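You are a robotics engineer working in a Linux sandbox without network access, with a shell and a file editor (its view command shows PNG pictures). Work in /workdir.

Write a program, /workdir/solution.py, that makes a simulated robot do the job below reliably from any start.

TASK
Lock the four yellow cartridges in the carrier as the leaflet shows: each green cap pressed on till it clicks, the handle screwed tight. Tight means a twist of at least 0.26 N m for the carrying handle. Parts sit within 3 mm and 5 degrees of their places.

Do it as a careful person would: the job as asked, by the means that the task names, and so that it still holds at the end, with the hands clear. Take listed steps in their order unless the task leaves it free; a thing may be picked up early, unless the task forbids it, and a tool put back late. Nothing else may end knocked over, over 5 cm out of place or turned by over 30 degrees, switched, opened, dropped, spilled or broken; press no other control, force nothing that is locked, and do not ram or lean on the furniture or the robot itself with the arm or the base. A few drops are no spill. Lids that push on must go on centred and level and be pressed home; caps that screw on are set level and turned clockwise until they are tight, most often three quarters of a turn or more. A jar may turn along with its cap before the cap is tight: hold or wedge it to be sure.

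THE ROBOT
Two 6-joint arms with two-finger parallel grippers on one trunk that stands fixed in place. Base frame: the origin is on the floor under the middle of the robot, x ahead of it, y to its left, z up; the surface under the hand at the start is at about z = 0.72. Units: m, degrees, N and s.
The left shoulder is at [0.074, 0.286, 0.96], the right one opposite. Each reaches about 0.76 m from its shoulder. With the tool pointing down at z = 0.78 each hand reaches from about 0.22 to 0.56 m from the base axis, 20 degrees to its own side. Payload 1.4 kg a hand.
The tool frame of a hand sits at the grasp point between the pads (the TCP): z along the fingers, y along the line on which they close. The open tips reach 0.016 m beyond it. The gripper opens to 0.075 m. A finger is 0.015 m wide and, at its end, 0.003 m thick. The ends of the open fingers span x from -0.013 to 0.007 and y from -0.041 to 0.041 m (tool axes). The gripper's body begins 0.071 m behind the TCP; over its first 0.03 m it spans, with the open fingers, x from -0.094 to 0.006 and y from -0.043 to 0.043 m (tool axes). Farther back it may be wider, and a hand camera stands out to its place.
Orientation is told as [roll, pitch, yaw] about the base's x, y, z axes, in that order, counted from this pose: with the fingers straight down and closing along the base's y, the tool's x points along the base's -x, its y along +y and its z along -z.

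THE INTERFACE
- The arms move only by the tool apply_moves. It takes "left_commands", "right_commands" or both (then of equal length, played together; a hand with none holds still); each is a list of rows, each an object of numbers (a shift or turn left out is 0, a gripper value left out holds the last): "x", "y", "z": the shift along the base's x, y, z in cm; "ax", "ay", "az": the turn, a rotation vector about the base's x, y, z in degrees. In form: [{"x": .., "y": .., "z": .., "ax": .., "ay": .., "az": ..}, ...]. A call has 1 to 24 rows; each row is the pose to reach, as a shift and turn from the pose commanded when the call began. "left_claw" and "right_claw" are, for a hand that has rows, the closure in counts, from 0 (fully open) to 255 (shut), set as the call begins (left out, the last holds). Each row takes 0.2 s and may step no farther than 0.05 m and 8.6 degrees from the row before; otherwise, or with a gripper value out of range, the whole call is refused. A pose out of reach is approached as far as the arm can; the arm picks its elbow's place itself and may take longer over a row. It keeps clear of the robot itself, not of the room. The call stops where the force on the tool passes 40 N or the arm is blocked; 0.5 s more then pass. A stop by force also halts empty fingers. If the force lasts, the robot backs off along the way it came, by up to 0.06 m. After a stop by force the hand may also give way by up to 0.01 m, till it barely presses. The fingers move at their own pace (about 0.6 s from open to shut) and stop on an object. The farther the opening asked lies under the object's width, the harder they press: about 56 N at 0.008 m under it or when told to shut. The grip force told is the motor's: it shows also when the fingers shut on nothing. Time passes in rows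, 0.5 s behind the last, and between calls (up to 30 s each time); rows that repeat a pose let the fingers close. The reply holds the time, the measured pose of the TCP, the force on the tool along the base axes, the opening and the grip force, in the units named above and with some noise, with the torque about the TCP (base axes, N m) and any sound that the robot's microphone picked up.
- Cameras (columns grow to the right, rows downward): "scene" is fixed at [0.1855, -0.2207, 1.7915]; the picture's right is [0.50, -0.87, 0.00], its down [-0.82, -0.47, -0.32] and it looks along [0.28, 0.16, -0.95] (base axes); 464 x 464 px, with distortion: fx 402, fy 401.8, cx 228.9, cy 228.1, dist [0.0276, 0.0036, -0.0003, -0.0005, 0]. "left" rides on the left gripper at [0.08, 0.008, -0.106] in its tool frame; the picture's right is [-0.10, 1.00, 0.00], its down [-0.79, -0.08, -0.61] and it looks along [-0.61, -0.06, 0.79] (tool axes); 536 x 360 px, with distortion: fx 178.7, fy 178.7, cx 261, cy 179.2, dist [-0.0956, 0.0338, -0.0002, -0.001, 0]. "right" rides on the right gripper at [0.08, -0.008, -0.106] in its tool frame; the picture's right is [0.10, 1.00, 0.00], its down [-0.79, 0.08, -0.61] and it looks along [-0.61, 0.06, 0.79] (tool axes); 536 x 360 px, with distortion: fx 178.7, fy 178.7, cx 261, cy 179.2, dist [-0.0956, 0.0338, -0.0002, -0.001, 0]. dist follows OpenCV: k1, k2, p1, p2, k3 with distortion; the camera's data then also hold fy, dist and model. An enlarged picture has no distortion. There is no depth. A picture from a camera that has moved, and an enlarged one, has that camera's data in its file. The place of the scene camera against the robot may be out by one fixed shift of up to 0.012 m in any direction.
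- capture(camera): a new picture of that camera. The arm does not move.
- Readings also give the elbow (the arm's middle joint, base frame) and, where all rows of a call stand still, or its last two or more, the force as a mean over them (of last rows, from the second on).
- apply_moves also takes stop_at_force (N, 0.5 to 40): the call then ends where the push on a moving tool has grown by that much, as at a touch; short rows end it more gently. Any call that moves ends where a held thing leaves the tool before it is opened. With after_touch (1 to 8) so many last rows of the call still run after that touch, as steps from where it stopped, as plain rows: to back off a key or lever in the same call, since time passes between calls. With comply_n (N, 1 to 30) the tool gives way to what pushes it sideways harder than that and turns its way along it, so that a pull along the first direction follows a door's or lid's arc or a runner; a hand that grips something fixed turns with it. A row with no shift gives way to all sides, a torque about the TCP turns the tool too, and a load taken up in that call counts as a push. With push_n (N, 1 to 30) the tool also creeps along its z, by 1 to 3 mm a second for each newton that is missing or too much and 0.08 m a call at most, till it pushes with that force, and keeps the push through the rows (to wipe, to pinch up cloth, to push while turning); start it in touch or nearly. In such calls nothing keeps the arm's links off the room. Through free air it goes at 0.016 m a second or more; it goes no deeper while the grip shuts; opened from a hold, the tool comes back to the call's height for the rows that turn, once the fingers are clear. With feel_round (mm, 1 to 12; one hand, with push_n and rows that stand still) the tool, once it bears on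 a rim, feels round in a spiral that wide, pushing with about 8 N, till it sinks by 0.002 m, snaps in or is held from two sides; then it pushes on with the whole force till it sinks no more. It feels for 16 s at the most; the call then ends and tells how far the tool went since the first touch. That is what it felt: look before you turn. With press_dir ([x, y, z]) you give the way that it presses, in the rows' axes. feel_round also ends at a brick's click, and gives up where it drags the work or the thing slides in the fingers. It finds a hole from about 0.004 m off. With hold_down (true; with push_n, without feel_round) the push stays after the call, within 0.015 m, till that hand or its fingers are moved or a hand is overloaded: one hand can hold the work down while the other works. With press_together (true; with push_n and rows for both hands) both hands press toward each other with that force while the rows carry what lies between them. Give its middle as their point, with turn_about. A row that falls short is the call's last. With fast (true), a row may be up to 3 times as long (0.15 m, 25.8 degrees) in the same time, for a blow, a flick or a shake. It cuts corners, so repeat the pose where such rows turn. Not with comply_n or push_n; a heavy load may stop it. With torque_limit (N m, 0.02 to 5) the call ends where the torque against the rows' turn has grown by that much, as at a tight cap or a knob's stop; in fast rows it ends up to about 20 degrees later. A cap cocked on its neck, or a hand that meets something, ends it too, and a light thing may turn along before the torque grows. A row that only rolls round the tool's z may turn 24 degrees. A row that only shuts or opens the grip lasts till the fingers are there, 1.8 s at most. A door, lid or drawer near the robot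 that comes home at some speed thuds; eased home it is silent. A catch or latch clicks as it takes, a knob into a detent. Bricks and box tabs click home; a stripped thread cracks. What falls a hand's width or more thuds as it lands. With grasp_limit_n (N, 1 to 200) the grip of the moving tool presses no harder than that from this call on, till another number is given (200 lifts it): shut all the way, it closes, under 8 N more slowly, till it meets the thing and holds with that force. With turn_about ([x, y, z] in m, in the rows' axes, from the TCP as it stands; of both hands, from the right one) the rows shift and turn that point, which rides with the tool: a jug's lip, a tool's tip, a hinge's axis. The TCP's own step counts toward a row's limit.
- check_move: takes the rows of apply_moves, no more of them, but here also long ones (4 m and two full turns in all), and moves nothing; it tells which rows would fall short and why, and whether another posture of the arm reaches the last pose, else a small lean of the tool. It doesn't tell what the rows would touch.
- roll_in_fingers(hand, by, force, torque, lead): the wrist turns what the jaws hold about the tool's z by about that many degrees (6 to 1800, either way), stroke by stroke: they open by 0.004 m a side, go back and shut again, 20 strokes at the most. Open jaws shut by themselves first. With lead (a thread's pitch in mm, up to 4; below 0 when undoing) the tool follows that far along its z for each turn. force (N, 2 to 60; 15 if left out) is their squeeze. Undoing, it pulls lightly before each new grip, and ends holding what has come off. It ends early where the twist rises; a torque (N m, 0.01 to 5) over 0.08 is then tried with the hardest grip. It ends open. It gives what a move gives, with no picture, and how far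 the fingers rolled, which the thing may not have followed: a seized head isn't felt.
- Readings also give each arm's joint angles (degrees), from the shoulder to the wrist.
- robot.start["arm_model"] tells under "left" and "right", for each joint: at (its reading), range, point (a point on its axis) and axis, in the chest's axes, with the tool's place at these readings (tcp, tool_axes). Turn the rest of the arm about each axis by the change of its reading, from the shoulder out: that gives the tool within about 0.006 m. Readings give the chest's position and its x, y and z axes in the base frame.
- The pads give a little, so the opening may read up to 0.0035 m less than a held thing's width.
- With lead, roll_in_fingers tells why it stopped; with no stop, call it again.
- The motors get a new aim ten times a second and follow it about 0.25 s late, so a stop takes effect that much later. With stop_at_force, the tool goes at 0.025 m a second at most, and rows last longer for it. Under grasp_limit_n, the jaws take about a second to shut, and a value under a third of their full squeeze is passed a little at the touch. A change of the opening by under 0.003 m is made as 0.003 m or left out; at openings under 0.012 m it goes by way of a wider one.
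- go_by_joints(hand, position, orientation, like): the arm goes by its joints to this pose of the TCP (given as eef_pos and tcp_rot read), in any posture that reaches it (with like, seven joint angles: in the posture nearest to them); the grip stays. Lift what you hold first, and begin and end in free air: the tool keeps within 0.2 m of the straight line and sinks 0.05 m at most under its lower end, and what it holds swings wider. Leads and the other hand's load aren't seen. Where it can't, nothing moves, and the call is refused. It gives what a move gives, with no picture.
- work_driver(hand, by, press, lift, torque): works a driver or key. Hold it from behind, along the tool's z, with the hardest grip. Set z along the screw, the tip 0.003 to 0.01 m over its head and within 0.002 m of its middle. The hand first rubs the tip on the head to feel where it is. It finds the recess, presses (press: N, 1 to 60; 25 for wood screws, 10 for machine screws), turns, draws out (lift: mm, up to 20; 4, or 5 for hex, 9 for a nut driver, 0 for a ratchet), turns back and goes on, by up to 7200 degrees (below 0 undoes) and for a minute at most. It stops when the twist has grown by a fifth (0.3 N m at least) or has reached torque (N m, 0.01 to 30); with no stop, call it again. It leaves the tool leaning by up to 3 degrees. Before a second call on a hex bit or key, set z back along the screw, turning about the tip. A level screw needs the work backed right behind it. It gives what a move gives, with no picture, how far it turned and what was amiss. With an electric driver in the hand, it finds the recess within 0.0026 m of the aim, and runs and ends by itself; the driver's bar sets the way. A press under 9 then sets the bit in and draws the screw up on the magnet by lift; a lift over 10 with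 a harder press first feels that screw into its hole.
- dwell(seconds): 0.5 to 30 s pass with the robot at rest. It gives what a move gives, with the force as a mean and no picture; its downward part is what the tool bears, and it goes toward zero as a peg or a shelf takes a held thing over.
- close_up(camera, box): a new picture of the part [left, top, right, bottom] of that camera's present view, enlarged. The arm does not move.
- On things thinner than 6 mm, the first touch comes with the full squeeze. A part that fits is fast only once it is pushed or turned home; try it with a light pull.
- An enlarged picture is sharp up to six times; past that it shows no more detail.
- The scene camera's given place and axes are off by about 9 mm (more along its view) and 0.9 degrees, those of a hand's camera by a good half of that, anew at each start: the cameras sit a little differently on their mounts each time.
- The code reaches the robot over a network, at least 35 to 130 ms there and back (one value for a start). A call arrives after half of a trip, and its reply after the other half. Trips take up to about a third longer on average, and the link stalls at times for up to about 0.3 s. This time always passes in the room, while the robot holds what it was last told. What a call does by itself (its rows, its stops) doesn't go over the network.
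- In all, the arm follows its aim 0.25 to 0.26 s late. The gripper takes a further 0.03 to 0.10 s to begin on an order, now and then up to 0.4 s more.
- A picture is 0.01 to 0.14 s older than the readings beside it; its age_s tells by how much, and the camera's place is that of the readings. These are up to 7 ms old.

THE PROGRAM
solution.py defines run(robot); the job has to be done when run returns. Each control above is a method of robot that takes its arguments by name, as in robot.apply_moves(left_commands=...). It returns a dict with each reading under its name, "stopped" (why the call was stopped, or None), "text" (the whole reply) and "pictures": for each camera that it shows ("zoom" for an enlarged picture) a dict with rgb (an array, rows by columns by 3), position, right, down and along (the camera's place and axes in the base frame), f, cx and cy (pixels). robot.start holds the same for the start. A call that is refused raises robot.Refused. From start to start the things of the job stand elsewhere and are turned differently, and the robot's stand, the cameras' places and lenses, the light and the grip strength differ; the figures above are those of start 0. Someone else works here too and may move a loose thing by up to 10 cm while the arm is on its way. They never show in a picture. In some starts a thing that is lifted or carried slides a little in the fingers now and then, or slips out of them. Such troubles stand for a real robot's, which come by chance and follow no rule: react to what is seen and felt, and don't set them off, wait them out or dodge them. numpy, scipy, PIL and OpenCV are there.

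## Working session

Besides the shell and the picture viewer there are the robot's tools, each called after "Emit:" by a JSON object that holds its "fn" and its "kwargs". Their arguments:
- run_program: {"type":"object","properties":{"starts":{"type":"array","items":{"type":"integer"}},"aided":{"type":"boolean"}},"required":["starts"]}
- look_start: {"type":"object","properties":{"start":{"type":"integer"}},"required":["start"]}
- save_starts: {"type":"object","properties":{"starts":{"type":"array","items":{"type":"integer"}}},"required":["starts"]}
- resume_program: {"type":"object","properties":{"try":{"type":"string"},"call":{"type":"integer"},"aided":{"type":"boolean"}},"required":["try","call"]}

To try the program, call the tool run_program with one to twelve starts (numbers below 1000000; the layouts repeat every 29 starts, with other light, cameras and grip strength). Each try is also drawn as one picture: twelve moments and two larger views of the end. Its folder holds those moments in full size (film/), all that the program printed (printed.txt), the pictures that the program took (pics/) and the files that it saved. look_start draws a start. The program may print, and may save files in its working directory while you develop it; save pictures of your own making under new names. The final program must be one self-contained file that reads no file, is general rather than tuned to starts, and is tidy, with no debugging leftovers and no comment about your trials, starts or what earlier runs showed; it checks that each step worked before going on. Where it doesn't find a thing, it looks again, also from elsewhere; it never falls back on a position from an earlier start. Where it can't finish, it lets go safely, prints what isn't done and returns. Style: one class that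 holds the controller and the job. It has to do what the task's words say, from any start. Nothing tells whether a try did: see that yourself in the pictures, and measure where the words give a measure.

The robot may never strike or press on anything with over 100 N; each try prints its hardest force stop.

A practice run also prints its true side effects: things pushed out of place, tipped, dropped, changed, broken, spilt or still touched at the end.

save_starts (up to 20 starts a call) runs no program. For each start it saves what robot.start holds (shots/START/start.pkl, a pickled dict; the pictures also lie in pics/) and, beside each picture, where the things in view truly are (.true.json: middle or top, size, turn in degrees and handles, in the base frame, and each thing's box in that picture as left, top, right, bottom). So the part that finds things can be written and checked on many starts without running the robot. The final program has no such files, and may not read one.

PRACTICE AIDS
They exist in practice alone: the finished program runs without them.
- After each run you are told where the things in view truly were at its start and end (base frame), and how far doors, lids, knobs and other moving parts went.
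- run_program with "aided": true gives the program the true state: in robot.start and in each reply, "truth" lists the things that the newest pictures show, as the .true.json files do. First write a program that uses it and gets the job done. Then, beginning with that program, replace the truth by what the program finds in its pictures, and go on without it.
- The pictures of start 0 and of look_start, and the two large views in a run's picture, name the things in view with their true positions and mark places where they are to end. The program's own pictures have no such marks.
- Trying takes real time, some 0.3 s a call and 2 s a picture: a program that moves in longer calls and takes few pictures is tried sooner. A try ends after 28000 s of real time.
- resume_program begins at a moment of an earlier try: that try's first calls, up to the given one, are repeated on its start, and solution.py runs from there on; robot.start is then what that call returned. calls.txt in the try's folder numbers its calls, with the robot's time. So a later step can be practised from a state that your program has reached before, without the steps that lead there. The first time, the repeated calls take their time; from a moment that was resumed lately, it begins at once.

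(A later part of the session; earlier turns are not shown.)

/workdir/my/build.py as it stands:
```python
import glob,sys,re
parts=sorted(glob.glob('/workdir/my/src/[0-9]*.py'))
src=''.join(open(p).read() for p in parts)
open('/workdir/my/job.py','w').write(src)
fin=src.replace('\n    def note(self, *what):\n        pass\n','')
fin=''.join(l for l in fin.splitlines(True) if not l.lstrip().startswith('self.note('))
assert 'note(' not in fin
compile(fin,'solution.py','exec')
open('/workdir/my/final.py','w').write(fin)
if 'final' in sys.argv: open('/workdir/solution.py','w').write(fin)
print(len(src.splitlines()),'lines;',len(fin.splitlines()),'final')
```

```bash
cd /workdir/my; export OMP_NUM_THREADS=1; python3 build.py final; head -3 ../solution.py; wc -l ../solution.py; for s in 25 54 83 112; do echo == $s; grep -E "PLAN handle|SETBACK|look handle|at grasp|!!|WAY|tighten|saved end" ../runs/050_start$s/log.txt | awk '/PLAN handle/{f=1} f||/SETBACK|!!/' | cut -c1-200 | head -32; done
```

```text
2134 lines; 2111 final
"""Lock four gas cartridges in their carrier: cartridges, yoke plate, stem caps, carrying handle.

The hand cameras match the outlines of the parts. One Kalman filter takes these matches and
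2111 ../solution.py
== 25
   !! #253 {'heard': 'snap'}
   !! #280 {'heard': 'snap'}
   !! #309 {'heard': 'snap'}
   !! #348 {'heard': 'snap'}
#353 t451 PLAN handle at[558.8  15.3 738.1] left cost 23.1 w18 tilt 129 -> stop[424.  344.4 771.7] lean 134
  #356 t479 look handle m0.79 p0.89 err[ 0.8 -1.8 -0.6] true[159.    2.  -20.5] tilt 133.9/133 yaw 90.0
  #360 t482 look handle m0.72 p0.95 err[ 0.4 -2.3 -0.6] true[159.    2.  -20.5] tilt 133.8/133 yaw 90.0 BAD carrier 0.20/55/p0.91
  #362 t484 at grasp miss[ 0.5 -0.6 -0.3]
  #366 t486 look handle m0.83 p0.87 err[ 0.4 -0.3 -0.3] true[158.    0.    9.5] tilt 134.1/134 yaw 91.0 hand[-36.5 -25.6   1.3]
  #370 t493 look handle m0.66 p0.74 err[ 0.5  0.9 -0.5] true[ 17.  343.   26.5] tilt 134.6/135 yaw -151.0 hand[-36.5 -25.6   1.3]
  #380 t503 look handle m0.40 p0.68 err[-2.7  2.4  6.7] true[ 23.  336.  -11.5] tilt 133.7/103 yaw -153.0
#380 t503 PLAN handle at[420.5 353.9 747.5] left cost 2.8 w32 tilt 80 -> seat[396.8  17.1 946. ] lean 0
  #384 t510 look handle m0.98 p0.80 err[-0.5 -0.5 -0.3] true[ 23.  336.  -11.5] tilt 103.6/103 yaw -153.0
  #388 t512 look handle m0.97 p0.81 err[ 0.2 -1.6 -0.3] true[ 23.  336.  -11.5] tilt 103.7/103 yaw -153.0
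  #390 t515 at grasp miss[-0.4 -0.2  0.2]
  #394 t517 look handle m0.94 p0.83 err[-0.4 -1.5 -0.9] true[ 22.  335.   22.5] tilt 103.5/103 yaw -154.0 hand[ 6.2  0.3 11.5]
  #398 t525 look handle m0.76 p0.97 err[-0.3  0.3 -0.6] true[ -4.    1.  230.5] tilt 0.2/0 yaw 41.0 hand[ 6.   0.3 11.6]
  #400 t525 look handle m0.76 p0.64 err[-0.4  0.4 -0.5] true[ -4.    1.  230.5] tilt 0.3/0 yaw 41.0
  #412 t541 look handle m0.78 p0.87 err[-0.3  0.3 -0.3] true[  0.    0.  210.5] tilt 0.3/0 yaw 40.0
  #417 t549 look handle m0.73 p0.84 err[-0.6 -0.   0. ] true[  0.    0.  210.5] tilt 0.2/0 yaw 40.0
  #422 t552 look handle m0.80 p0.89 err[-0.3  0.1 -0.1] true[  0.    0.  210.5] tilt 0.1/0 yaw 40.0
  #424 t554 at grasp miss[-0.6  0.2  0.6]
   !! #528 {'stopped': 'stopped in row 16 (right hand): the torque grew by the amount asked; the commanded pose is now the measured one'}
   !! #530 {'stopped': 'stopped in row 20 (right hand): the torque grew by the amount asked; the commanded pose is now the measured one'}
  #530 t767 tighten w20.5 T0.11 F[1.5, -0.5, 0.4] stopped in row 20 (right hand): the torque grew by the amoun err[-0.1  0.3 -0.2] true[  0.    0.  205.5] tilt 0.2/0 yaw 25.0 car [-90.0]
  #535 t770 look handle m0.62 p0.82 err[-0.2  0.3  0. ] true[  0.    0.  205.5] tilt 0.1/0 yaw 25.0
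saved end cpu 104
== 54
   !! #268 {'heard': 'snap'}
   !! #305 {'heard': 'snap'}
   !! #338 {'heard': 'snap'}
   !! #370 {'heard': 'snap'}
#375 t465 PLAN handle at[561.   13.8 738. ] left cost 21.3 w18 tilt 129 -> stop[424.  344.4 771.7] lean 134
  #378 t481 look handle m0.85 p0.87 err[ 0.9 -1.1 -0.7] true[159.    2.  -20.5] tilt 133.8/133 yaw 90.0 BAD carrier 0.40/40/p0.90
  #384 t485 look handle m0.75 p0.95 err[ 0.1 -2.4 -0.7] true[159.    2.  -20.5] tilt 133.8/133 yaw 90.0 BAD carrier 0.32/53/p0.91
  #385 t487 at grasp miss[-0.7  1.6  1.2]
  #389 t489 look handle m0.74 p0.89 err[ 0.3 -1.7 -1.3] true[156.    1.    8.5] tilt 134.0/134 yaw 89.0 hand[-37.1 -26.2   3.5] BAD carrier 0.28/61/p0.89
  #392 t495 look handle m0.59 p0.69 err[ 0.6  2.1 -0.3] true[ 18.  346.   27.5] tilt 134.0/134 yaw -151.0 hand[-37.2 -26.2   3.4]
  #402 t506 look handle m0.18 p0.60 err[-1.9  2.2  6.6] true[ 20.  339.  -11.5] tilt 132.5/103 yaw -155.0
#402 t506 PLAN handle at[425.5 355.8 747.3] left cost 2.8 w32 tilt 80 -> seat[401.1  15.4 946.1] lean 0
  #406 t512 look handle m0.71 p0.82 err[-0.1 -1.  -0.5] true[ 20.  339.  -11.5] tilt 104.0/103 yaw -155.0
  #412 t517 look handle m0.89 p0.79 err[ 0.5 -1.9 -0.6] true[ 20.  339.  -11.5] tilt 103.9/103 yaw -155.0
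  #414 t519 at grasp miss[-0.2 -0.1 -1.2]
  #418 t522 look handle m0.79 p0.80 err[-0.4 -0.1 -0.5] true[ 20.  338.   25.5] tilt 103.6/103 yaw -155.0 hand[ 6.5  0.2 10.2]
  #422 t530 look handle m1.00 p0.97 err[-0.6  1.1 -1.1] true[ -1.    1.  235.5] tilt 1.6/1 yaw 41.0 hand[ 6.4  0.2 10.3]
  #424 t530 look handle m0.73 p0.60 err[-0.4  0.6 -0.9] true[ -1.    1.  235.5] tilt 1.7/1 yaw 41.0
  #435 t545 look handle m0.88 p0.79 err[ 0.   0.6 -0.3] true[  0.    0.  210.5] tilt 0.4/0 yaw 39.0
  #440 t552 look handle m0.71 p0.82 err[-0.5  0.2  0.1] true[  0.    0.  210.5] tilt 0.2/0 yaw 39.0
  #444 t555 look handle m0.80 p0.87 err[-0.3  0.3 -0.1] true[  0.    0.  210.5] tilt 0.1/0 yaw 39.0
  #447 t558 at grasp miss[ 1.1  0.1 -0.6]
   !! #548 {'stopped': 'stopped in row 16 (right hand): the torque grew by the amount asked; the commanded pose is now the measured one'}
   !! #550 {'stopped': 'stopped in row 22 (right hand): the torque grew by the amount asked; the commanded pose is now the measured one'}
  #550 t764 tighten w20.4 T0.18 F[1.4, 1.6, 2.4] stopped in row 22 (right hand): the torque grew by the amoun err[-0.1  0.3 -0.1] true[  0.    0.  205.5] tilt 0.2/0 yaw 24.0 car [-90.0]
  #555 t768 look handle m0.87 p0.80 err[-0.2  0.4  0.1] true[  0.    0.  205.5] tilt 0.2/0 yaw 24.0
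saved end cpu 93
== 83
#141 t216 SETBACK the cartridge doesn't sit right
   !! #269 {'heard': 'snap'}
#278 t397 SETBACK the cap isn't where it was
   !! #304 {'heard': 'snap'}
   !! #333 {'heard': 'snap'}
   !! #362 {'heard': 'snap'}
#367 t502 PLAN handle at[561.9  16.7 738.1] left cost 20.8 w18 tilt 129 -> stop[424.  344.4 771.6] lean 134
  #370 t519 look handle m0.67 p0.90 err[ 0.7 -2.  -0.8] true[159.    2.  -20.5] tilt 133.8/133 yaw 90.0 BAD carrier 0.33/40/p0.89
  #377 t526 look handle m0.70 p0.96 err[ 1.  -3.6 -1.1] true[159.    2.  -20.5] tilt 133.3/133 yaw 90.0 BAD carrier 0.24/45/p0.90
  #380 t530 at grasp miss[ 0.7 -1.3 -0.7]
   !! #382 {'stopped': 'stopped in row 4 (left hand): the held thing left the tool; the commanded pose is now the measured one'}
#382 t532 SETBACK the handle slipped out of the fingers
#391 t543 PLAN handle at[559.   13.3 738.7] right cost 25.5 w18 tilt 129 -> stop[ 389.6 -135.2  771.4] lean 134
  #394 t567 look handle m0.60 p0.94 err[ 1.1 -1.2 -0.2] true[156.   -2.  -20.5] tilt 133.5/133 yaw 95.0 BAD carrier 0.21/38/p0.88
  #401 t574 look handle m0.76 p0.98 err[ 0.3  1.1 -0.9] true[156.   -2.  -20.5] tilt 133.3/133 yaw 95.0 BAD carrier 0.09/34/p0.90
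  #403 t577 at grasp miss[ 0.8 -0.6  1.6]
  #407 t580 look handle m0.81 p0.94 err[ 0.4 -0.4 -0.8] true[153.    0.   10.5] tilt 133.9/134 yaw 96.0 hand[-36.1  26.2   3.3]
  #410 t585 look handle m0.78 p0.83 err[-0.5 -0.  -0.9] true[  -1.  -165.    25.5] tilt 133.5/134 yaw 36.0 hand[-36.   26.3   3.2]
  #420 t595 look handle m0.38 p0.68 err[ 1.9 -2.7  6.3] true[  -7.  -155.   -11.5] tilt 133.8/103 yaw 39.0
#420 t595 PLAN handle at[ 396.7 -141.7  747.5] right cost 2.7 w32 tilt 80 -> seat[403.1  13.4 946.3] lean 0
  #424 t602 look handle m0.86 p0.83 err[-0.9  0.5 -0.5] true[  -7.  -155.   -11.5] tilt 103.5/103 yaw 39.0 BAD carrier 0.41/17/p0.66
  #428 t605 look handle m0.83 p0.81 err[-0.5  0.9 -0.5] true[  -7.  -155.   -11.5] tilt 103.8/103 yaw 39.0
  #429 t607 at grasp miss[ 0.7 -0.1  0.4]
  #433 t610 look handle m0.98 p0.90 err[ 0.6  0.8 -1.3] true[ -10.  -155.    21.5] tilt 104.1/103 yaw 39.0 hand[ 5.3  0.2 10.8]
  #437 t618 look handle m0.77 p0.97 err[ 1.   1.3 -0.4] true[ -3.   -1.  237.5] tilt 1.8/6 yaw 127.0 hand[ 4.7  0.2 10.8]
  #439 t618 look handle m0.51 p0.43 err[ 0.4  0.7 -0.5] true[ -3.   -1.  237.5] tilt 2.1/6 yaw 127.0
  #453 t633 look handle m0.99 p0.90 err[-0.2  0.2 -0.7] true[  0.    0.  210.5] tilt 0.0/0 yaw 127.0
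  #457 t637 look handle m0.99 p0.91 err[-0.3  0.1 -0.1] true[  0.    0.  210.5] tilt 0.2/0 yaw 127.0
  #461 t640 look handle m0.99 p0.92 err[ 0.   0.3 -0.3] true[  0.    0.  210.5] tilt 0.2/0 yaw 127.0
  #462 t642 at grasp miss[ 1.2 -0.2 -0.1]
   !! #564 {'stopped': 'stopped in row 17 (right hand): the torque grew by the amount asked; the commanded pose is now the measured one'}
   !! #566 {'stopped': 'stopped in row 9 (right hand): the torque grew by the amount asked; the commanded pose is now the measured one'}
== 112
   !! #246 {'heard': 'snap'}
   !! #281 {'heard': 'snap'}
   !! #323 {'heard': 'snap'}
   !! #362 {'heard': 'snap'}
#367 t486 PLAN handle at[561.   15.3 738.2] left cost 22.1 w18 tilt 129 -> stop[424.  344.4 771.7] lean 134
  #370 t514 look handle m0.63 p0.89 err[ 2.3 -0.8 -0.6] true[159.    2.  -20.5] tilt 134.0/133 yaw 90.0 BAD carrier 0.22/36/p0.90
  #374 t518 look handle m0.74 p0.98 err[ 1.9 -3.2 -1. ] true[159.    2.  -20.5] tilt 132.3/133 yaw 90.0
  #375 t520 at grasp miss[-0.3  0.3  0.5]
  #379 t523 look handle m0.72 p0.91 err[ 1.5 -0.3 -0.3] true[157.    0.    8.5] tilt 133.3/135 yaw 90.0 hand[-36.9 -25.6   2.6]
  #382 t529 look handle m0.62 p0.78 err[-0.9  1.3  0.3] true[ 17.  343.   27.5] tilt 134.8/136 yaw -153.0 hand[-37.  -25.5   2.5]
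  #391 t538 look handle m0.18 p0.48 err[-2.9  1.8  6.5] true[ 20.  340.  -11.5] tilt 132.7/103 yaw -155.0
#393 t545 PLAN handle at[419.8 356.9 747.6] left cost 2.7 w32 tilt 80 -> seat[399.7  15.3 946.1] lean 0
  #398 t554 look handle m0.88 p0.85 err[-0.8 -0.6 -0.5] true[ 20.  340.  -11.5] tilt 103.7/103 yaw -155.0
  #403 t557 look handle m0.99 p0.83 err[-0.5 -2.  -0.4] true[ 20.  340.  -11.5] tilt 103.7/103 yaw -155.0
  #404 t559 at grasp miss[0.7 0.5 1.1]
  #408 t562 look handle m0.98 p0.85 err[-0.8 -1.9 -0.4] true[ 18.  339.   22.5] tilt 103.5/103 yaw -155.0 hand[ 5.9  0.3 12.3]
  #412 t570 look handle m0.98 p0.98 err[ 0.1 -0.3 -0.2] true[ -2.    1.  227.5] tilt 0.6/1 yaw 40.0 hand[ 5.8  0.3 12.4]
  #414 t570 look handle m0.71 p0.50 err[-0.3  0.2 -0.4] true[ -2.    1.  227.5] tilt 0.7/1 yaw 40.0
  #433 t595 look handle m0.99 p0.83 err[-0.3  0.2 -0.1] true[  0.    0.  210.5] tilt 0.4/0 yaw 39.0
  #438 t602 look handle m0.71 p0.79 err[-0.5  0.3  0.1] true[  0.    0.  210.5] tilt 0.1/0 yaw 39.0
  #442 t605 look handle m0.72 p0.84 err[-0.3  0.3 -0.1] true[  0.    0.  210.5] tilt 0.1/0 yaw 39.0
  #444 t608 at grasp miss[ 0.3 -0.4  0.2]
   !! #549 {'stopped': 'stopped in row 16 (right hand): the torque grew by the amount asked; the commanded pose is now the measured one'}
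  #551 t831 tighten w20.6 T0.49 F[-0.1, -1.5, 6.8]  err[-0.1  0.3 -0. ] true[  0.    0.  205.5] tilt 0.1/0 yaw 22.0 car [-90.0]
   !! #561 {'stopped': 'stopped in row 2 (right hand): the torque grew by the amount asked; the commanded pose is now the measured one'}
   !! #563 {'stopped': 'stopped in row 3 (right hand): the torque grew by the amount asked; the commanded pose is now the measured one'}
  #563 t846 tighten w58.3 T0.14 F[-2.8, -0.5, -0.1] stopped in row 3 (right hand): the torque grew by the amount err[-0.1  0.3 -0.1] true[  0.    0.  205.5] tilt 0.2/0 yaw 21.0 car [-89.0]
  #568 t850 look handle m0.66 p0.84 err[-0.1  0.3 -0.3] true[  0.    0.  205.5] tilt 0.1/0 yaw 21.0
saved end cpu 107
```

View /workdir/runs/050_start83/film.png

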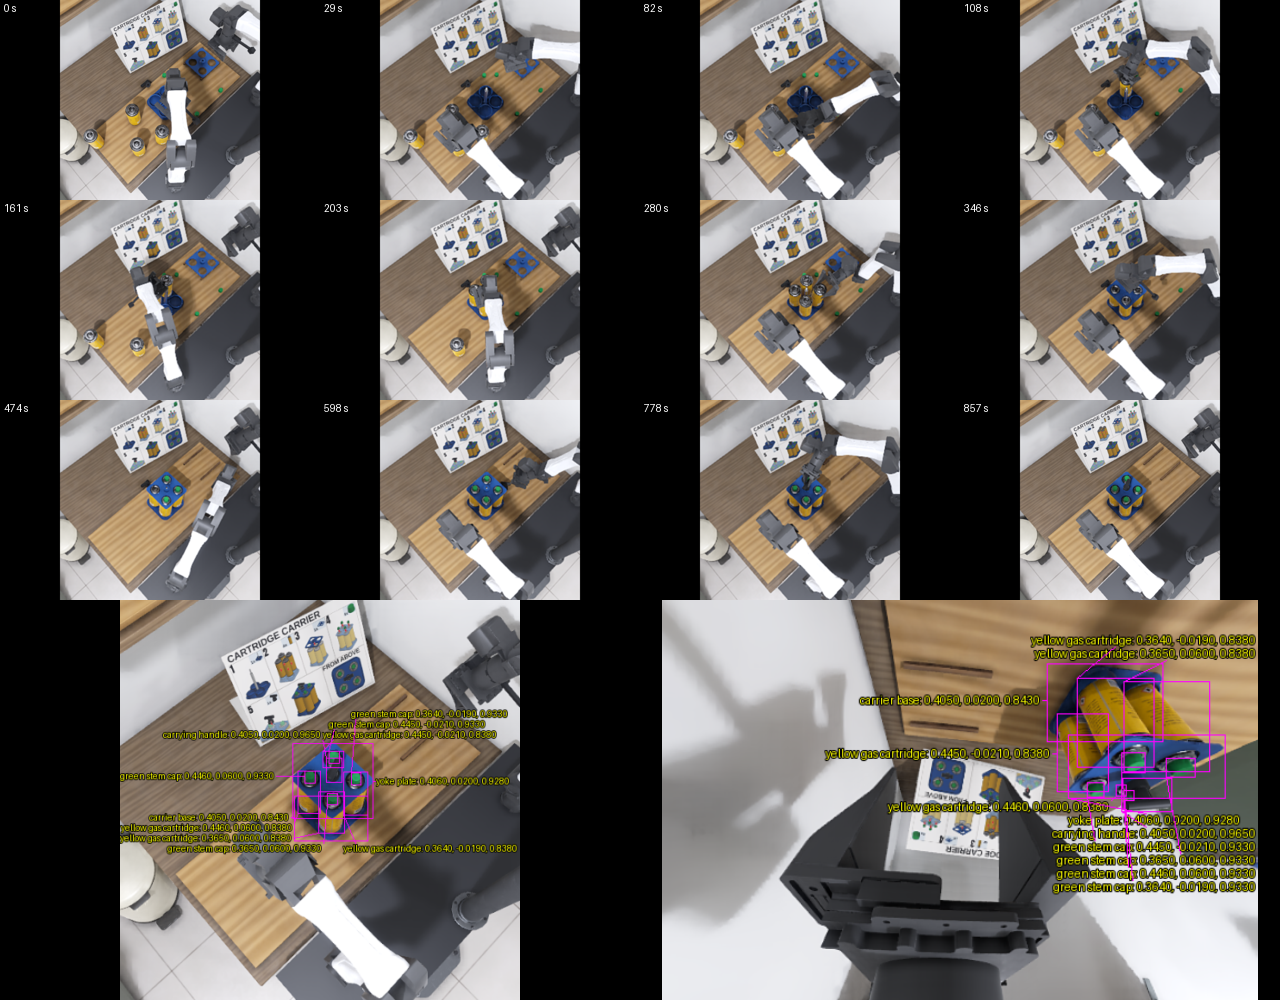

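```bash
cd /workdir; grep -n -i -E "force|stop" runs/048_start20/calls.txt | cut -c1-260 | head -20; head -5 runs/048_start20/calls.txt | cut -c1-200; cmp solution.py my/final.py && echo same; python3 -c "print([(n,n%29) for n in range(310,340)])"
```

```text
1 0.1 s capture
2 1.2 s apply_moves
3 1.2 s capture
4 2.4 s apply_moves
5 4.4 s apply_moves
same
[(310, 20), (311, 21), (312, 22), (313, 23), (314, 24), (315, 25), (316, 26), (317, 27), (318, 28), (319, 0), (320, 1), (321, 2), (322, 3), (323, 4), (324, 5), (325, 6), (326, 7), (327, 8), (328, 9), (329, 10), (330, 11), (331, 12), (332, 13), (333, 14), (334, 15), (335, 16), (336, 17), (337, 18), (338, 19), (339, 20)]
```

Emit:
{"fn": "run_program", "kwargs": {"starts": [315,332,333,321,310,311,312,313,314,316]}}

```text
start 315: the program ran to its end; ended at 801 s after 555 calls; force stops 0; side effects: none; picture: runs/051_start315/film.png
truly, at the start (base frame, m): yellow gas cartridge middle [0.448, 0.212, 0.83], turned 158.0 degrees; yellow gas cartridge middle [0.486, 0.439, 0.83], turned 101.0 degrees; yellow gas cartridge middle [0.269, 0.179, 0.83], turned 118.0 degrees; yellow gas cartridge middle [0.305, 0.307, 0.83], turned 128.0 degrees; yoke plate middle [0.435, -0.315, 0.76], turned -90.0 degrees; carrying handle middle [0.564, 0.022, 0.739], turned 90.0 degrees; green stem cap middle [0.532, -0.093, 0.744], turned 171.0 degrees; green stem cap middle [0.235, -0.06, 0.744], turned 117.0 degrees; green stem cap middle [0.24, -0.263, 0.744], turned -81.0 degrees; green stem cap middle [0.485, -0.149, 0.744], turned 75.0 degrees; carrier base middle [0.405, 0.02, 0.843], turned -90.0 degrees; cartridge board middle [0.385, 0.02, 0.733], turned -90.0 degrees
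truly, at the end (base frame, m): yellow gas cartridge middle [0.446, 0.06, 0.838], turned 59.0 degrees; yellow gas cartridge middle [0.366, 0.06, 0.838], turned 56.0 degrees; yellow gas cartridge middle [0.445, -0.02, 0.838], turned 147.0 degrees; yellow gas cartridge middle [0.365, -0.02, 0.838], turned 138.0 degrees; yoke plate middle [0.406, 0.021, 0.928], turned -91.0 degrees; carrying handle middle [0.405, 0.02, 0.965], turned 24.0 degrees; green stem cap middle [0.445, -0.02, 0.933], turned 103.0 degrees; green stem cap middle [0.366, 0.06, 0.933], turned 164.0 degrees; green stem cap middle [0.446, 0.06, 0.933], turned -12.0 degrees; green stem cap middle [0.365, -0.02, 0.933], turned 101.0 degrees; carrier base middle [0.405, 0.02, 0.843], turned -90.0 degrees
Done: all parts fitted, handle tight.

start 332: the program ran to its end; ended at 808 s after 558 calls; force stops 0; side effects: none; picture: runs/051_start332/film.png
truly, at the start (base frame, m): yellow gas cartridge middle [0.447, 0.19, 0.83], turned -62.0 degrees; yellow gas cartridge middle [0.345, 0.293, 0.83], turned 109.0 degrees; yellow gas cartridge middle [0.295, 0.185, 0.83], turned 118.0 degrees; yellow gas cartridge middle [0.37, 0.412, 0.83], turned -50.0 degrees; yoke plate middle [0.435, -0.315, 0.76], turned -90.0 degrees; carrying handle middle [0.567, -0.03, 0.739], turned 86.0 degrees; green stem cap middle [0.334, -0.098, 0.744], turned 48.0 degrees; green stem cap middle [0.532, -0.205, 0.744], turned -12.0 degrees; green stem cap middle [0.545, 0.091, 0.744], turned 25.0 degrees; green stem cap middle [0.421, -0.141, 0.744], turned 29.0 degrees; carrier base middle [0.405, 0.02, 0.843], turned -90.0 degrees; cartridge board middle [0.385, 0.02, 0.733], turned -90.0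 degrees
truly, at the end (base frame, m): yellow gas cartridge middle [0.446, 0.06, 0.838], turned -147.0 degrees; yellow gas cartridge middle [0.365, -0.02, 0.838], turned 83.0 degrees; yellow gas cartridge middle [0.445, -0.021, 0.838], turned 152.0 degrees; yellow gas cartridge middle [0.366, 0.059, 0.838], turned -94.0 degrees; yoke plate middle [0.406, 0.02, 0.928], turned -90.0 degrees; carrying handle middle [0.405, 0.02, 0.965], turned 118.0 degrees; green stem cap middle [0.446, 0.06, 0.933], turned 38.0 degrees; green stem cap middle [0.445, -0.021, 0.933], turned 13.0 degrees; green stem cap middle [0.366, 0.059, 0.933], turned 78.0 degrees; green stem cap middle [0.365, -0.02, 0.933], turned 50.0 degrees; carrier base middle [0.405, 0.02, 0.843], turned -90.0 degrees
Done: all parts fitted, handle tight.

start 333: the program ran to its end; ended at 793 s after 561 calls; force stops 0; side effects: none; picture: runs/051_start333/film.png
truly, at the start (base frame, m): yellow gas cartridge middle [0.451, 0.116, 0.83], turned -34.0 degrees; yellow gas cartridge middle [0.393, 0.235, 0.83], turned 9.0 degrees; yellow gas cartridge middle [0.321, 0.106, 0.83], turned 24.0 degrees; yellow gas cartridge middle [0.21, 0.145, 0.83], turned -64.0 degrees; yoke plate middle [0.385, -0.415, 0.76], turned -90.0 degrees; carrying handle middle [0.512, 0.017, 0.739], turned 66.0 degrees; green stem cap middle [0.202, -0.196, 0.744], turned 150.0 degrees; green stem cap middle [0.496, -0.096, 0.744], turned 25.0 degrees; green stem cap middle [0.209, 0.024, 0.744], turned 3.0 degrees; green stem cap middle [0.287, -0.218, 0.744], turned 37.0 degrees; carrier base middle [0.355, -0.08, 0.843], turned -90.0 degrees; cartridge board middle [0.335, -0.08, 0.733],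 turned -90.0 degrees; carrier leaflet middle [0.686, -0.26, 0.853], turned -101.0 degrees
truly, at the end (base frame, m): yellow gas cartridge middle [0.314, -0.121, 0.838], turned -44.0 degrees; yellow gas cartridge middle [0.396, -0.121, 0.838], turned 40.0 degrees; yellow gas cartridge middle [0.395, -0.041, 0.838], turned 10.0 degrees; yellow gas cartridge middle [0.315, -0.041, 0.838], turned -104.0 degrees; yoke plate middle [0.355, -0.08, 0.928], turned -89.0 degrees; carrying handle middle [0.355, -0.081, 0.965], turned 26.0 degrees; green stem cap middle [0.315, -0.041, 0.933], turned -31.0 degrees; green stem cap middle [0.395, -0.041, 0.933], turned -62.0 degrees; green stem cap middle [0.396, -0.121, 0.933], turned 126.0 degrees; green stem cap middle [0.314, -0.121, 0.933], turned 122.0 degrees; carrier base middle [0.355, -0.081, 0.843], turned -90.0 degrees; cartridge board middle [0.335, -0.08, 0.733], turned -90.0 degrees
Done: all parts fitted, handle tight.

start 321: the program ran to its end; ended at 801 s after 547 calls; force stops 0; side effects: none; picture: runs/051_start321/film.png
truly, at the start (base frame, m): yellow gas cartridge middle [0.515, 0.147, 0.83], turned 89.0 degrees; yellow gas cartridge middle [0.48, 0.326, 0.83], turned -61.0 degrees; yellow gas cartridge middle [0.352, 0.071, 0.83], turned 49.0 degrees; yellow gas cartridge middle [0.256, 0.215, 0.83], turned 7.0 degrees; yoke plate middle [0.435, -0.415, 0.76], turned -90.0 degrees; carrying handle middle [0.545, 0.036, 0.748], turned 63.0 degrees; green stem cap middle [0.41, -0.267, 0.744], turned -39.0 degrees; green stem cap middle [0.227, -0.092, 0.744], turned -167.0 degrees; green stem cap middle [0.498, -0.278, 0.744], turned 106.0 degrees; green stem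 cap middle [0.264, -0.2, 0.744], turned -80.0 degrees; carrier base middle [0.405, -0.08, 0.843], turned -90.0 degrees; cartridge board middle [0.385, -0.08, 0.733], turned -90.0 degrees; carrier leaflet middle [0.678, -0.256, 0.853], turned -93.0 degrees
truly, at the end (base frame, m): yellow gas cartridge middle [0.366, -0.04, 0.838], turned 79.0 degrees; yellow gas cartridge middle [0.365, -0.121, 0.838], turned -118.0 degrees; yellow gas cartridge middle [0.446, -0.04, 0.838], turned 43.0 degrees; yellow gas cartridge middle [0.445, -0.12, 0.838], turned 32.0 degrees; yoke plate middle [0.405, -0.08, 0.928], turned -89.0 degrees; carrying handle middle [0.405, -0.08, 0.965], turned 25.0 degrees; green stem cap middle [0.366, -0.04, 0.933], turned -4.0 degrees; green stem cap middle [0.445, -0.12, 0.933], turned 137.0 degrees; green stem cap middle [0.365, -0.121, 0.933], turned 139.0 degrees; green stem cap middle [0.446, -0.04, 0.933], turned -115.0 degrees; carrier base middle [0.405, -0.08, 0.843], turned -90.0 degrees; cartridge board middle [0.385, -0.08, 0.733], turned -90.0 degrees
Done: all parts fitted, handle tight.

start 310: the program ran to its end; ended at 993 s after 657 calls; force stops 0; side effects: none; picture: runs/051_start310/film.png
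truly, at the start (base frame, m): yellow gas cartridge middle [0.373, 0.176, 0.83], turned -172.0 degrees; yellow gas cartridge middle [0.395, 0.439, 0.83], turned 176.0 degrees; yellow gas cartridge middle [0.409, 0.261, 0.768], turned 74.0 degrees; yellow gas cartridge middle [0.273, 0.32, 0.769], turned 129.0 degrees; yoke plate middle [0.384, -0.315, 0.76], turned -90.0 degrees; carrying handle middle [0.484, 0.05, 0.748], turned -9.0 degrees; green stem cap middle [0.187, -0.018, 0.744], turned 112.0 degrees; green stem cap middle [0.367, -0.141, 0.744], turned 38.0 degrees; green stem cap middle [0.215, 0.115, 0.744], turned 59.0 degrees; green stem cap middle [0.283, -0.124, 0.744], turned 155.0 degrees; carrier base middle [0.355, 0.02, 0.843], turned -90.0 degrees; cartridge board middle [0.335, 0.02, 0.733], turned -90.0 degrees; carrier leaflet middle [0.641, -0.249, 0.853], turned -91.0 degrees
truly, at the end (base frame, m): yellow gas cartridge middle [0.395, -0.02, 0.838], turned 164.0 degrees; yellow gas cartridge middle [0.395, 0.059, 0.838], turned 56.0 degrees; yellow gas cartridge middle [0.316, 0.059, 0.838], turned -51.0 degrees; yellow gas cartridge middle [0.315, -0.02, 0.838], turned 128.0 degrees; yoke plate middle [0.355, 0.019, 0.928], turned 1.0 degrees; carrying handle middle [0.355, 0.019, 0.965], turned 61.0 degrees; green stem cap middle [0.395, -0.02, 0.933], turned -137.0 degrees; green stem cap middle [0.315, -0.02, 0.933], turned 59.0 degrees; green stem cap middle [0.395, 0.059, 0.933], turned 98.0 degrees; green stem cap middle [0.316, 0.059, 0.933], turned 178.0 degrees; carrier base middle [0.355, 0.019, 0.843], turned -90.0 degrees; carrier leaflet middle [0.641, -0.249, 0.853], turned -91.0 degrees; cartridge board middle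 [0.335, 0.02, 0.733], turned -90.0 degrees
Setback: the cap isn't where it was
Done: all parts fitted, handle tight.

start 311: the program ran to its end; ended at 876 s after 647 calls; force stops 0; side effects: none; picture: runs/051_start311/film.png
truly, at the start (base frame, m): yellow gas cartridge middle [0.435, 0.408, 0.83], turned -45.0 degrees; yellow gas cartridge middle [0.308, 0.425, 0.83], turned 167.0 degrees; yellow gas cartridge middle [0.286, 0.171, 0.83], turned 55.0 degrees; yellow gas cartridge middle [0.208, 0.318, 0.83], turned 108.0 degrees; yoke plate middle [0.382, -0.314, 0.76], turned -90.0 degrees; carrying handle middle [0.483, 0.013, 0.748], turned -79.0 degrees; green stem cap middle [0.187, 0.13, 0.744], turned 109.0 degrees; green stem cap middle [0.219, -0.121, 0.744], turned -35.0 degrees; green stem cap middle [0.249, -0.17, 0.744], turned -170.0 degrees; green stem cap middle [0.373, -0.093, 0.744], turned -97.0 degrees; carrier base middle [0.355, 0.02, 0.843], turned -90.0 degrees; cartridge board middle [0.335, 0.02, 0.733], turned -90.0 degrees
truly, at the end (base frame, m): yellow gas cartridge middle [0.395, 0.06, 0.838], turned -173.0 degrees; yellow gas cartridge middle [0.316, 0.061, 0.838], turned 122.0 degrees; yellow gas cartridge middle [0.395, -0.02, 0.838], turned 41.0 degrees; yellow gas cartridge middle [0.316, -0.021, 0.838], turned 3.0 degrees; yoke plate middle [0.355, 0.02, 0.928], turned -1.0 degrees; carrying handle middle [0.356, 0.02, 0.965], turned -176.0 degrees; green stem cap middle [0.395, -0.02, 0.933], turned 75.0 degrees; green stem cap middle [0.316, 0.061, 0.933], turned 168.0 degrees; green stem cap middle [0.316, -0.021, 0.933], turned -151.0 degrees; green stem cap middle [0.395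, 0.06, 0.933], turned -76.0 degrees; carrier base middle [0.356, 0.02, 0.843], turned -90.0 degrees; cartridge board middle [0.335, 0.02, 0.733], turned -90.0 degrees
Done: all parts fitted, handle tight.

start 312: the program ran to its end; ended at 762 s after 546 calls; force stops 0; side effects: none; picture: runs/051_start312/film.png
truly, at the start (base frame, m): yellow gas cartridge middle [0.593, 0.232, 0.83], turned 132.0 degrees; yellow gas cartridge middle [0.503, 0.368, 0.83], turned -122.0 degrees; yellow gas cartridge middle [0.377, 0.267, 0.83], turned 144.0 degrees; yellow gas cartridge middle [0.395, 0.367, 0.83], turned -170.0 degrees; yoke plate middle [0.485, -0.315, 0.76], turned -90.0 degrees; carrying handle middle [0.31, -0.032, 0.748], turned 103.0 degrees; green stem cap middle [0.29, -0.17, 0.744], turned 123.0 degrees; green stem cap middle [0.464, -0.132, 0.744], turned -69.0 degrees; green stem cap middle [0.586, 0.109, 0.744], turned 66.0 degrees; green stem cap middle [0.278, -0.269, 0.744], turned 165.0 degrees; carrier base middle [0.455, 0.02, 0.843], turned -90.0 degrees; cartridge board middle [0.435, 0.02, 0.733], turned -90.0 degrees
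truly, at the end (base frame, m): yellow gas cartridge middle [0.416, 0.059, 0.838], turned 117.0 degrees; yellow gas cartridge middle [0.496, 0.059, 0.838], turned -112.0 degrees; yellow gas cartridge middle [0.495, -0.021, 0.838], turned 169.0 degrees; yellow gas cartridge middle [0.415, -0.02, 0.838], turned -147.0 degrees; yoke plate middle [0.455, 0.021, 0.928], turned -90.0 degrees; carrying handle middle [0.455, 0.02, 0.965], turned 114.0 degrees; green stem cap middle [0.416, 0.059, 0.933], turned 172.0 degrees; green stem cap middle [0.495, -0.021, 0.933], turned -50.0 degrees; green stem cap middle [0.415, -0.02, 0.933], turned 53.0 degrees; green stem cap middle [0.496, 0.059, 0.933], turned -159.0 degrees; carrier base middle [0.455, 0.02, 0.843], turned -90.0 degrees
Done: all parts fitted, handle tight.

start 313: the program ran to its end; ended at 746 s after 541 calls; force stops 0; side effects: none; picture: runs/051_start313/film.png
truly, at the start (base frame, m): yellow gas cartridge middle [0.601, 0.261, 0.83], turned 58.0 degrees; yellow gas cartridge middle [0.399, 0.355, 0.83], turned -90.0 degrees; yellow gas cartridge middle [0.461, 0.166, 0.83], turned -27.0 degrees; yellow gas cartridge middle [0.346, 0.149, 0.83], turned -94.0 degrees; yoke plate middle [0.535, -0.315, 0.76], turned -90.0 degrees; carrying handle middle [0.336, -0.081, 0.748], turned -101.0 degrees; green stem cap middle [0.355, 0.045, 0.744], turned 22.0 degrees; green stem cap middle [0.344, -0.185, 0.744], turned -10.0 degrees; green stem cap middle [0.491, -0.144, 0.744], turned 28.0 degrees; green stem cap middle [0.432, -0.094, 0.744], turned 119.0 degrees; carrier base middle [0.505, 0.02, 0.843], turned -90.0 degrees; cartridge board middle [0.485, 0.02, 0.733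], turned -90.0 degrees
truly, at the end (base frame, m): yellow gas cartridge middle [0.545, 0.059, 0.838], turned -32.0 degrees; yellow gas cartridge middle [0.465, 0.06, 0.838], turned -125.0 degrees; yellow gas cartridge middle [0.464, -0.021, 0.838], turned -32.0 degrees; yellow gas cartridge middle [0.545, -0.021, 0.838], turned -63.0 degrees; yoke plate middle [0.505, 0.02, 0.928], turned -90.0 degrees; carrying handle middle [0.505, 0.02, 0.965], turned 29.0 degrees; green stem cap middle [0.465, 0.06, 0.933], turned 34.0 degrees; green stem cap middle [0.464, -0.021, 0.933], turned 7.0 degrees; green stem cap middle [0.545, 0.059, 0.933], turned 33.0 degrees; green stem cap middle [0.545, -0.021, 0.933], turned 93.0 degrees
Done: all parts fitted, handle tight.

start 314: the program ran to its end; ended at 779 s after 552 calls; force stops 0; side effects: none; picture: runs/051_start314/film.png
truly, at the start (base frame, m): yellow gas cartridge middle [0.576, 0.104, 0.83], turned 92.0 degrees; yellow gas cartridge middle [0.576, 0.321, 0.83], turned -168.0 degrees; yellow gas cartridge middle [0.422, 0.166, 0.83], turned -20.0 degrees; yellow gas cartridge middle [0.317, 0.247, 0.83], turned 63.0 degrees; yoke plate middle [0.485, -0.415, 0.76], turned -90.0 degrees; carrying handle middle [0.577, -0.031, 0.748], turned -98.0 degrees; green stem cap middle [0.323, 0.048, 0.744], turned 92.0 degrees; green stem cap middle [0.281, -0.329, 0.744], turned 140.0 degrees; green stem cap middle [0.317, -0.094, 0.744], turned 107.0 degrees; green stem cap middle [0.545, -0.295, 0.744], turned 152.0 degrees; carrier base middle [0.455, -0.08, 0.843], turned -90.0 degrees; cartridge board middle [0.435, -0.08, 0.733], turned -90.0 degrees
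truly, at the end (base frame, m): yellow gas cartridge middle [0.415, -0.12, 0.838], turned 128.0 degrees; yellow gas cartridge middle [0.495, -0.041, 0.838], turned 103.0 degrees; yellow gas cartridge middle [0.495, -0.121, 0.838], turned 22.0 degrees; yellow gas cartridge middle [0.415, -0.04, 0.838], turned 45.0 degrees; yoke plate middle [0.455, -0.08, 0.928], turned -90.0 degrees; carrying handle middle [0.455, -0.08, 0.965], turned 40.0 degrees; green stem cap middle [0.415, -0.12, 0.933], turned 57.0 degrees; green stem cap middle [0.495, -0.041, 0.933], turned -123.0 degrees; green stem cap middle [0.495, -0.121, 0.933], turned 77.0 degrees; green stem cap middle [0.415, -0.04, 0.933], turned 155.0 degrees; carrier base middle [0.455, -0.08, 0.843], turned -90.0 degrees; cartridge board middle [0.435, -0.08, 0.733], turned -90.0 degrees
Done: all parts fitted, handle tight.

start 316: the program ran to its end; ended at 883 s after 626 calls; force stops 0; side effects: none; picture: runs/051_start316/film.png
truly, at the start (base frame, m): yellow gas cartridge middle [0.506, 0.113, 0.83], turned -173.0 degrees; yellow gas cartridge middle [0.52, 0.291, 0.83], turned -81.0 degrees; yellow gas cartridge middle [0.412, 0.194, 0.83], turned -129.0 degrees; yellow gas cartridge middle [0.336, 0.122, 0.769], turned -115.0 degrees; yoke plate middle [0.434, -0.365, 0.76], turned -90.0 degrees; carrying handle middle [0.36, -0.217, 0.748], turned -90.0 degrees; green stem cap middle [0.314, -0.246, 0.744], turned -159.0 degrees; green stem cap middle [0.269, -0.073, 0.744], turned 69.0 degrees; green stem cap middle [0.518, 0.042, 0.744], turned -178.0 degrees; green stem cap middle [0.511, -0.25, 0.744], turned -135.0 degrees; carrier base middle [0.405, -0.033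, 0.843], turned -89.0 degrees; cartridge board middle [0.385, -0.03, 0.733], turned -90.0 degrees
truly, at the end (base frame, m): yellow gas cartridge middle [0.444, 0.007, 0.838], turned 90.0 degrees; yellow gas cartridge middle [0.364, 0.006, 0.838], turned -110.0 degrees; yellow gas cartridge middle [0.445, -0.072, 0.838], turned -83.0 degrees; yellow gas cartridge middle [0.365, -0.073, 0.838], turned 22.0 degrees; yoke plate middle [0.405, -0.033, 0.928], turned -89.0 degrees; carrying handle middle [0.405, -0.033, 0.965], turned 121.0 degrees; green stem cap middle [0.445, -0.072, 0.933], turned -169.0 degrees; green stem cap middle [0.364, 0.006, 0.933], turned 111.0 degrees; green stem cap middle [0.444, 0.007, 0.933], turned -173.0 degrees; green stem cap middle [0.365, -0.073, 0.933], turned -133.0 degrees; carrier base middle [0.405, -0.033, 0.843], turned -89.0 degrees; cartridge board middle [0.385, -0.03, 0.733], turned -90.0 degrees
Done: all parts fitted, handle tight.
```

```bash
cd /workdir/my; ls ../runs/051_start315/film | tail -4; cat > ends.py <<'E'
import sys,glob,cv2,numpy as np
ims=[]
for d in sorted(glob.glob(f'/workdir/runs/{sys.argv[1]}_start*')):
    a=cv2.imread(sorted(glob.glob(d+'/pics/*_zoom.png'))[-1]);a=cv2.resize(a,(300,200))
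    f=[p for p in sorted(glob.glob(d+'/film/*.png'))]
    b=cv2.imread(d+'/film.png')[400:600,1020:1220];b=cv2.resize(b,(300,300),interpolation=cv2.INTER_CUBIC)
    im=np.vstack([b,a]);cv2.putText(im,d.split('start')[1],(5,20),0,.7,(0,255,255),2);ims.append(im)
while len(ims)%5: ims.append(ims[0]*0)
cv2.imwrite('a.png',np.vstack([np.hstack(ims[i:i+5]) for i in range(0,len(ims),5)]))
E
python3 ends.py 051
```

```text
08_430s.png
09_546s.png
10_754s.png
11_801s.png
```

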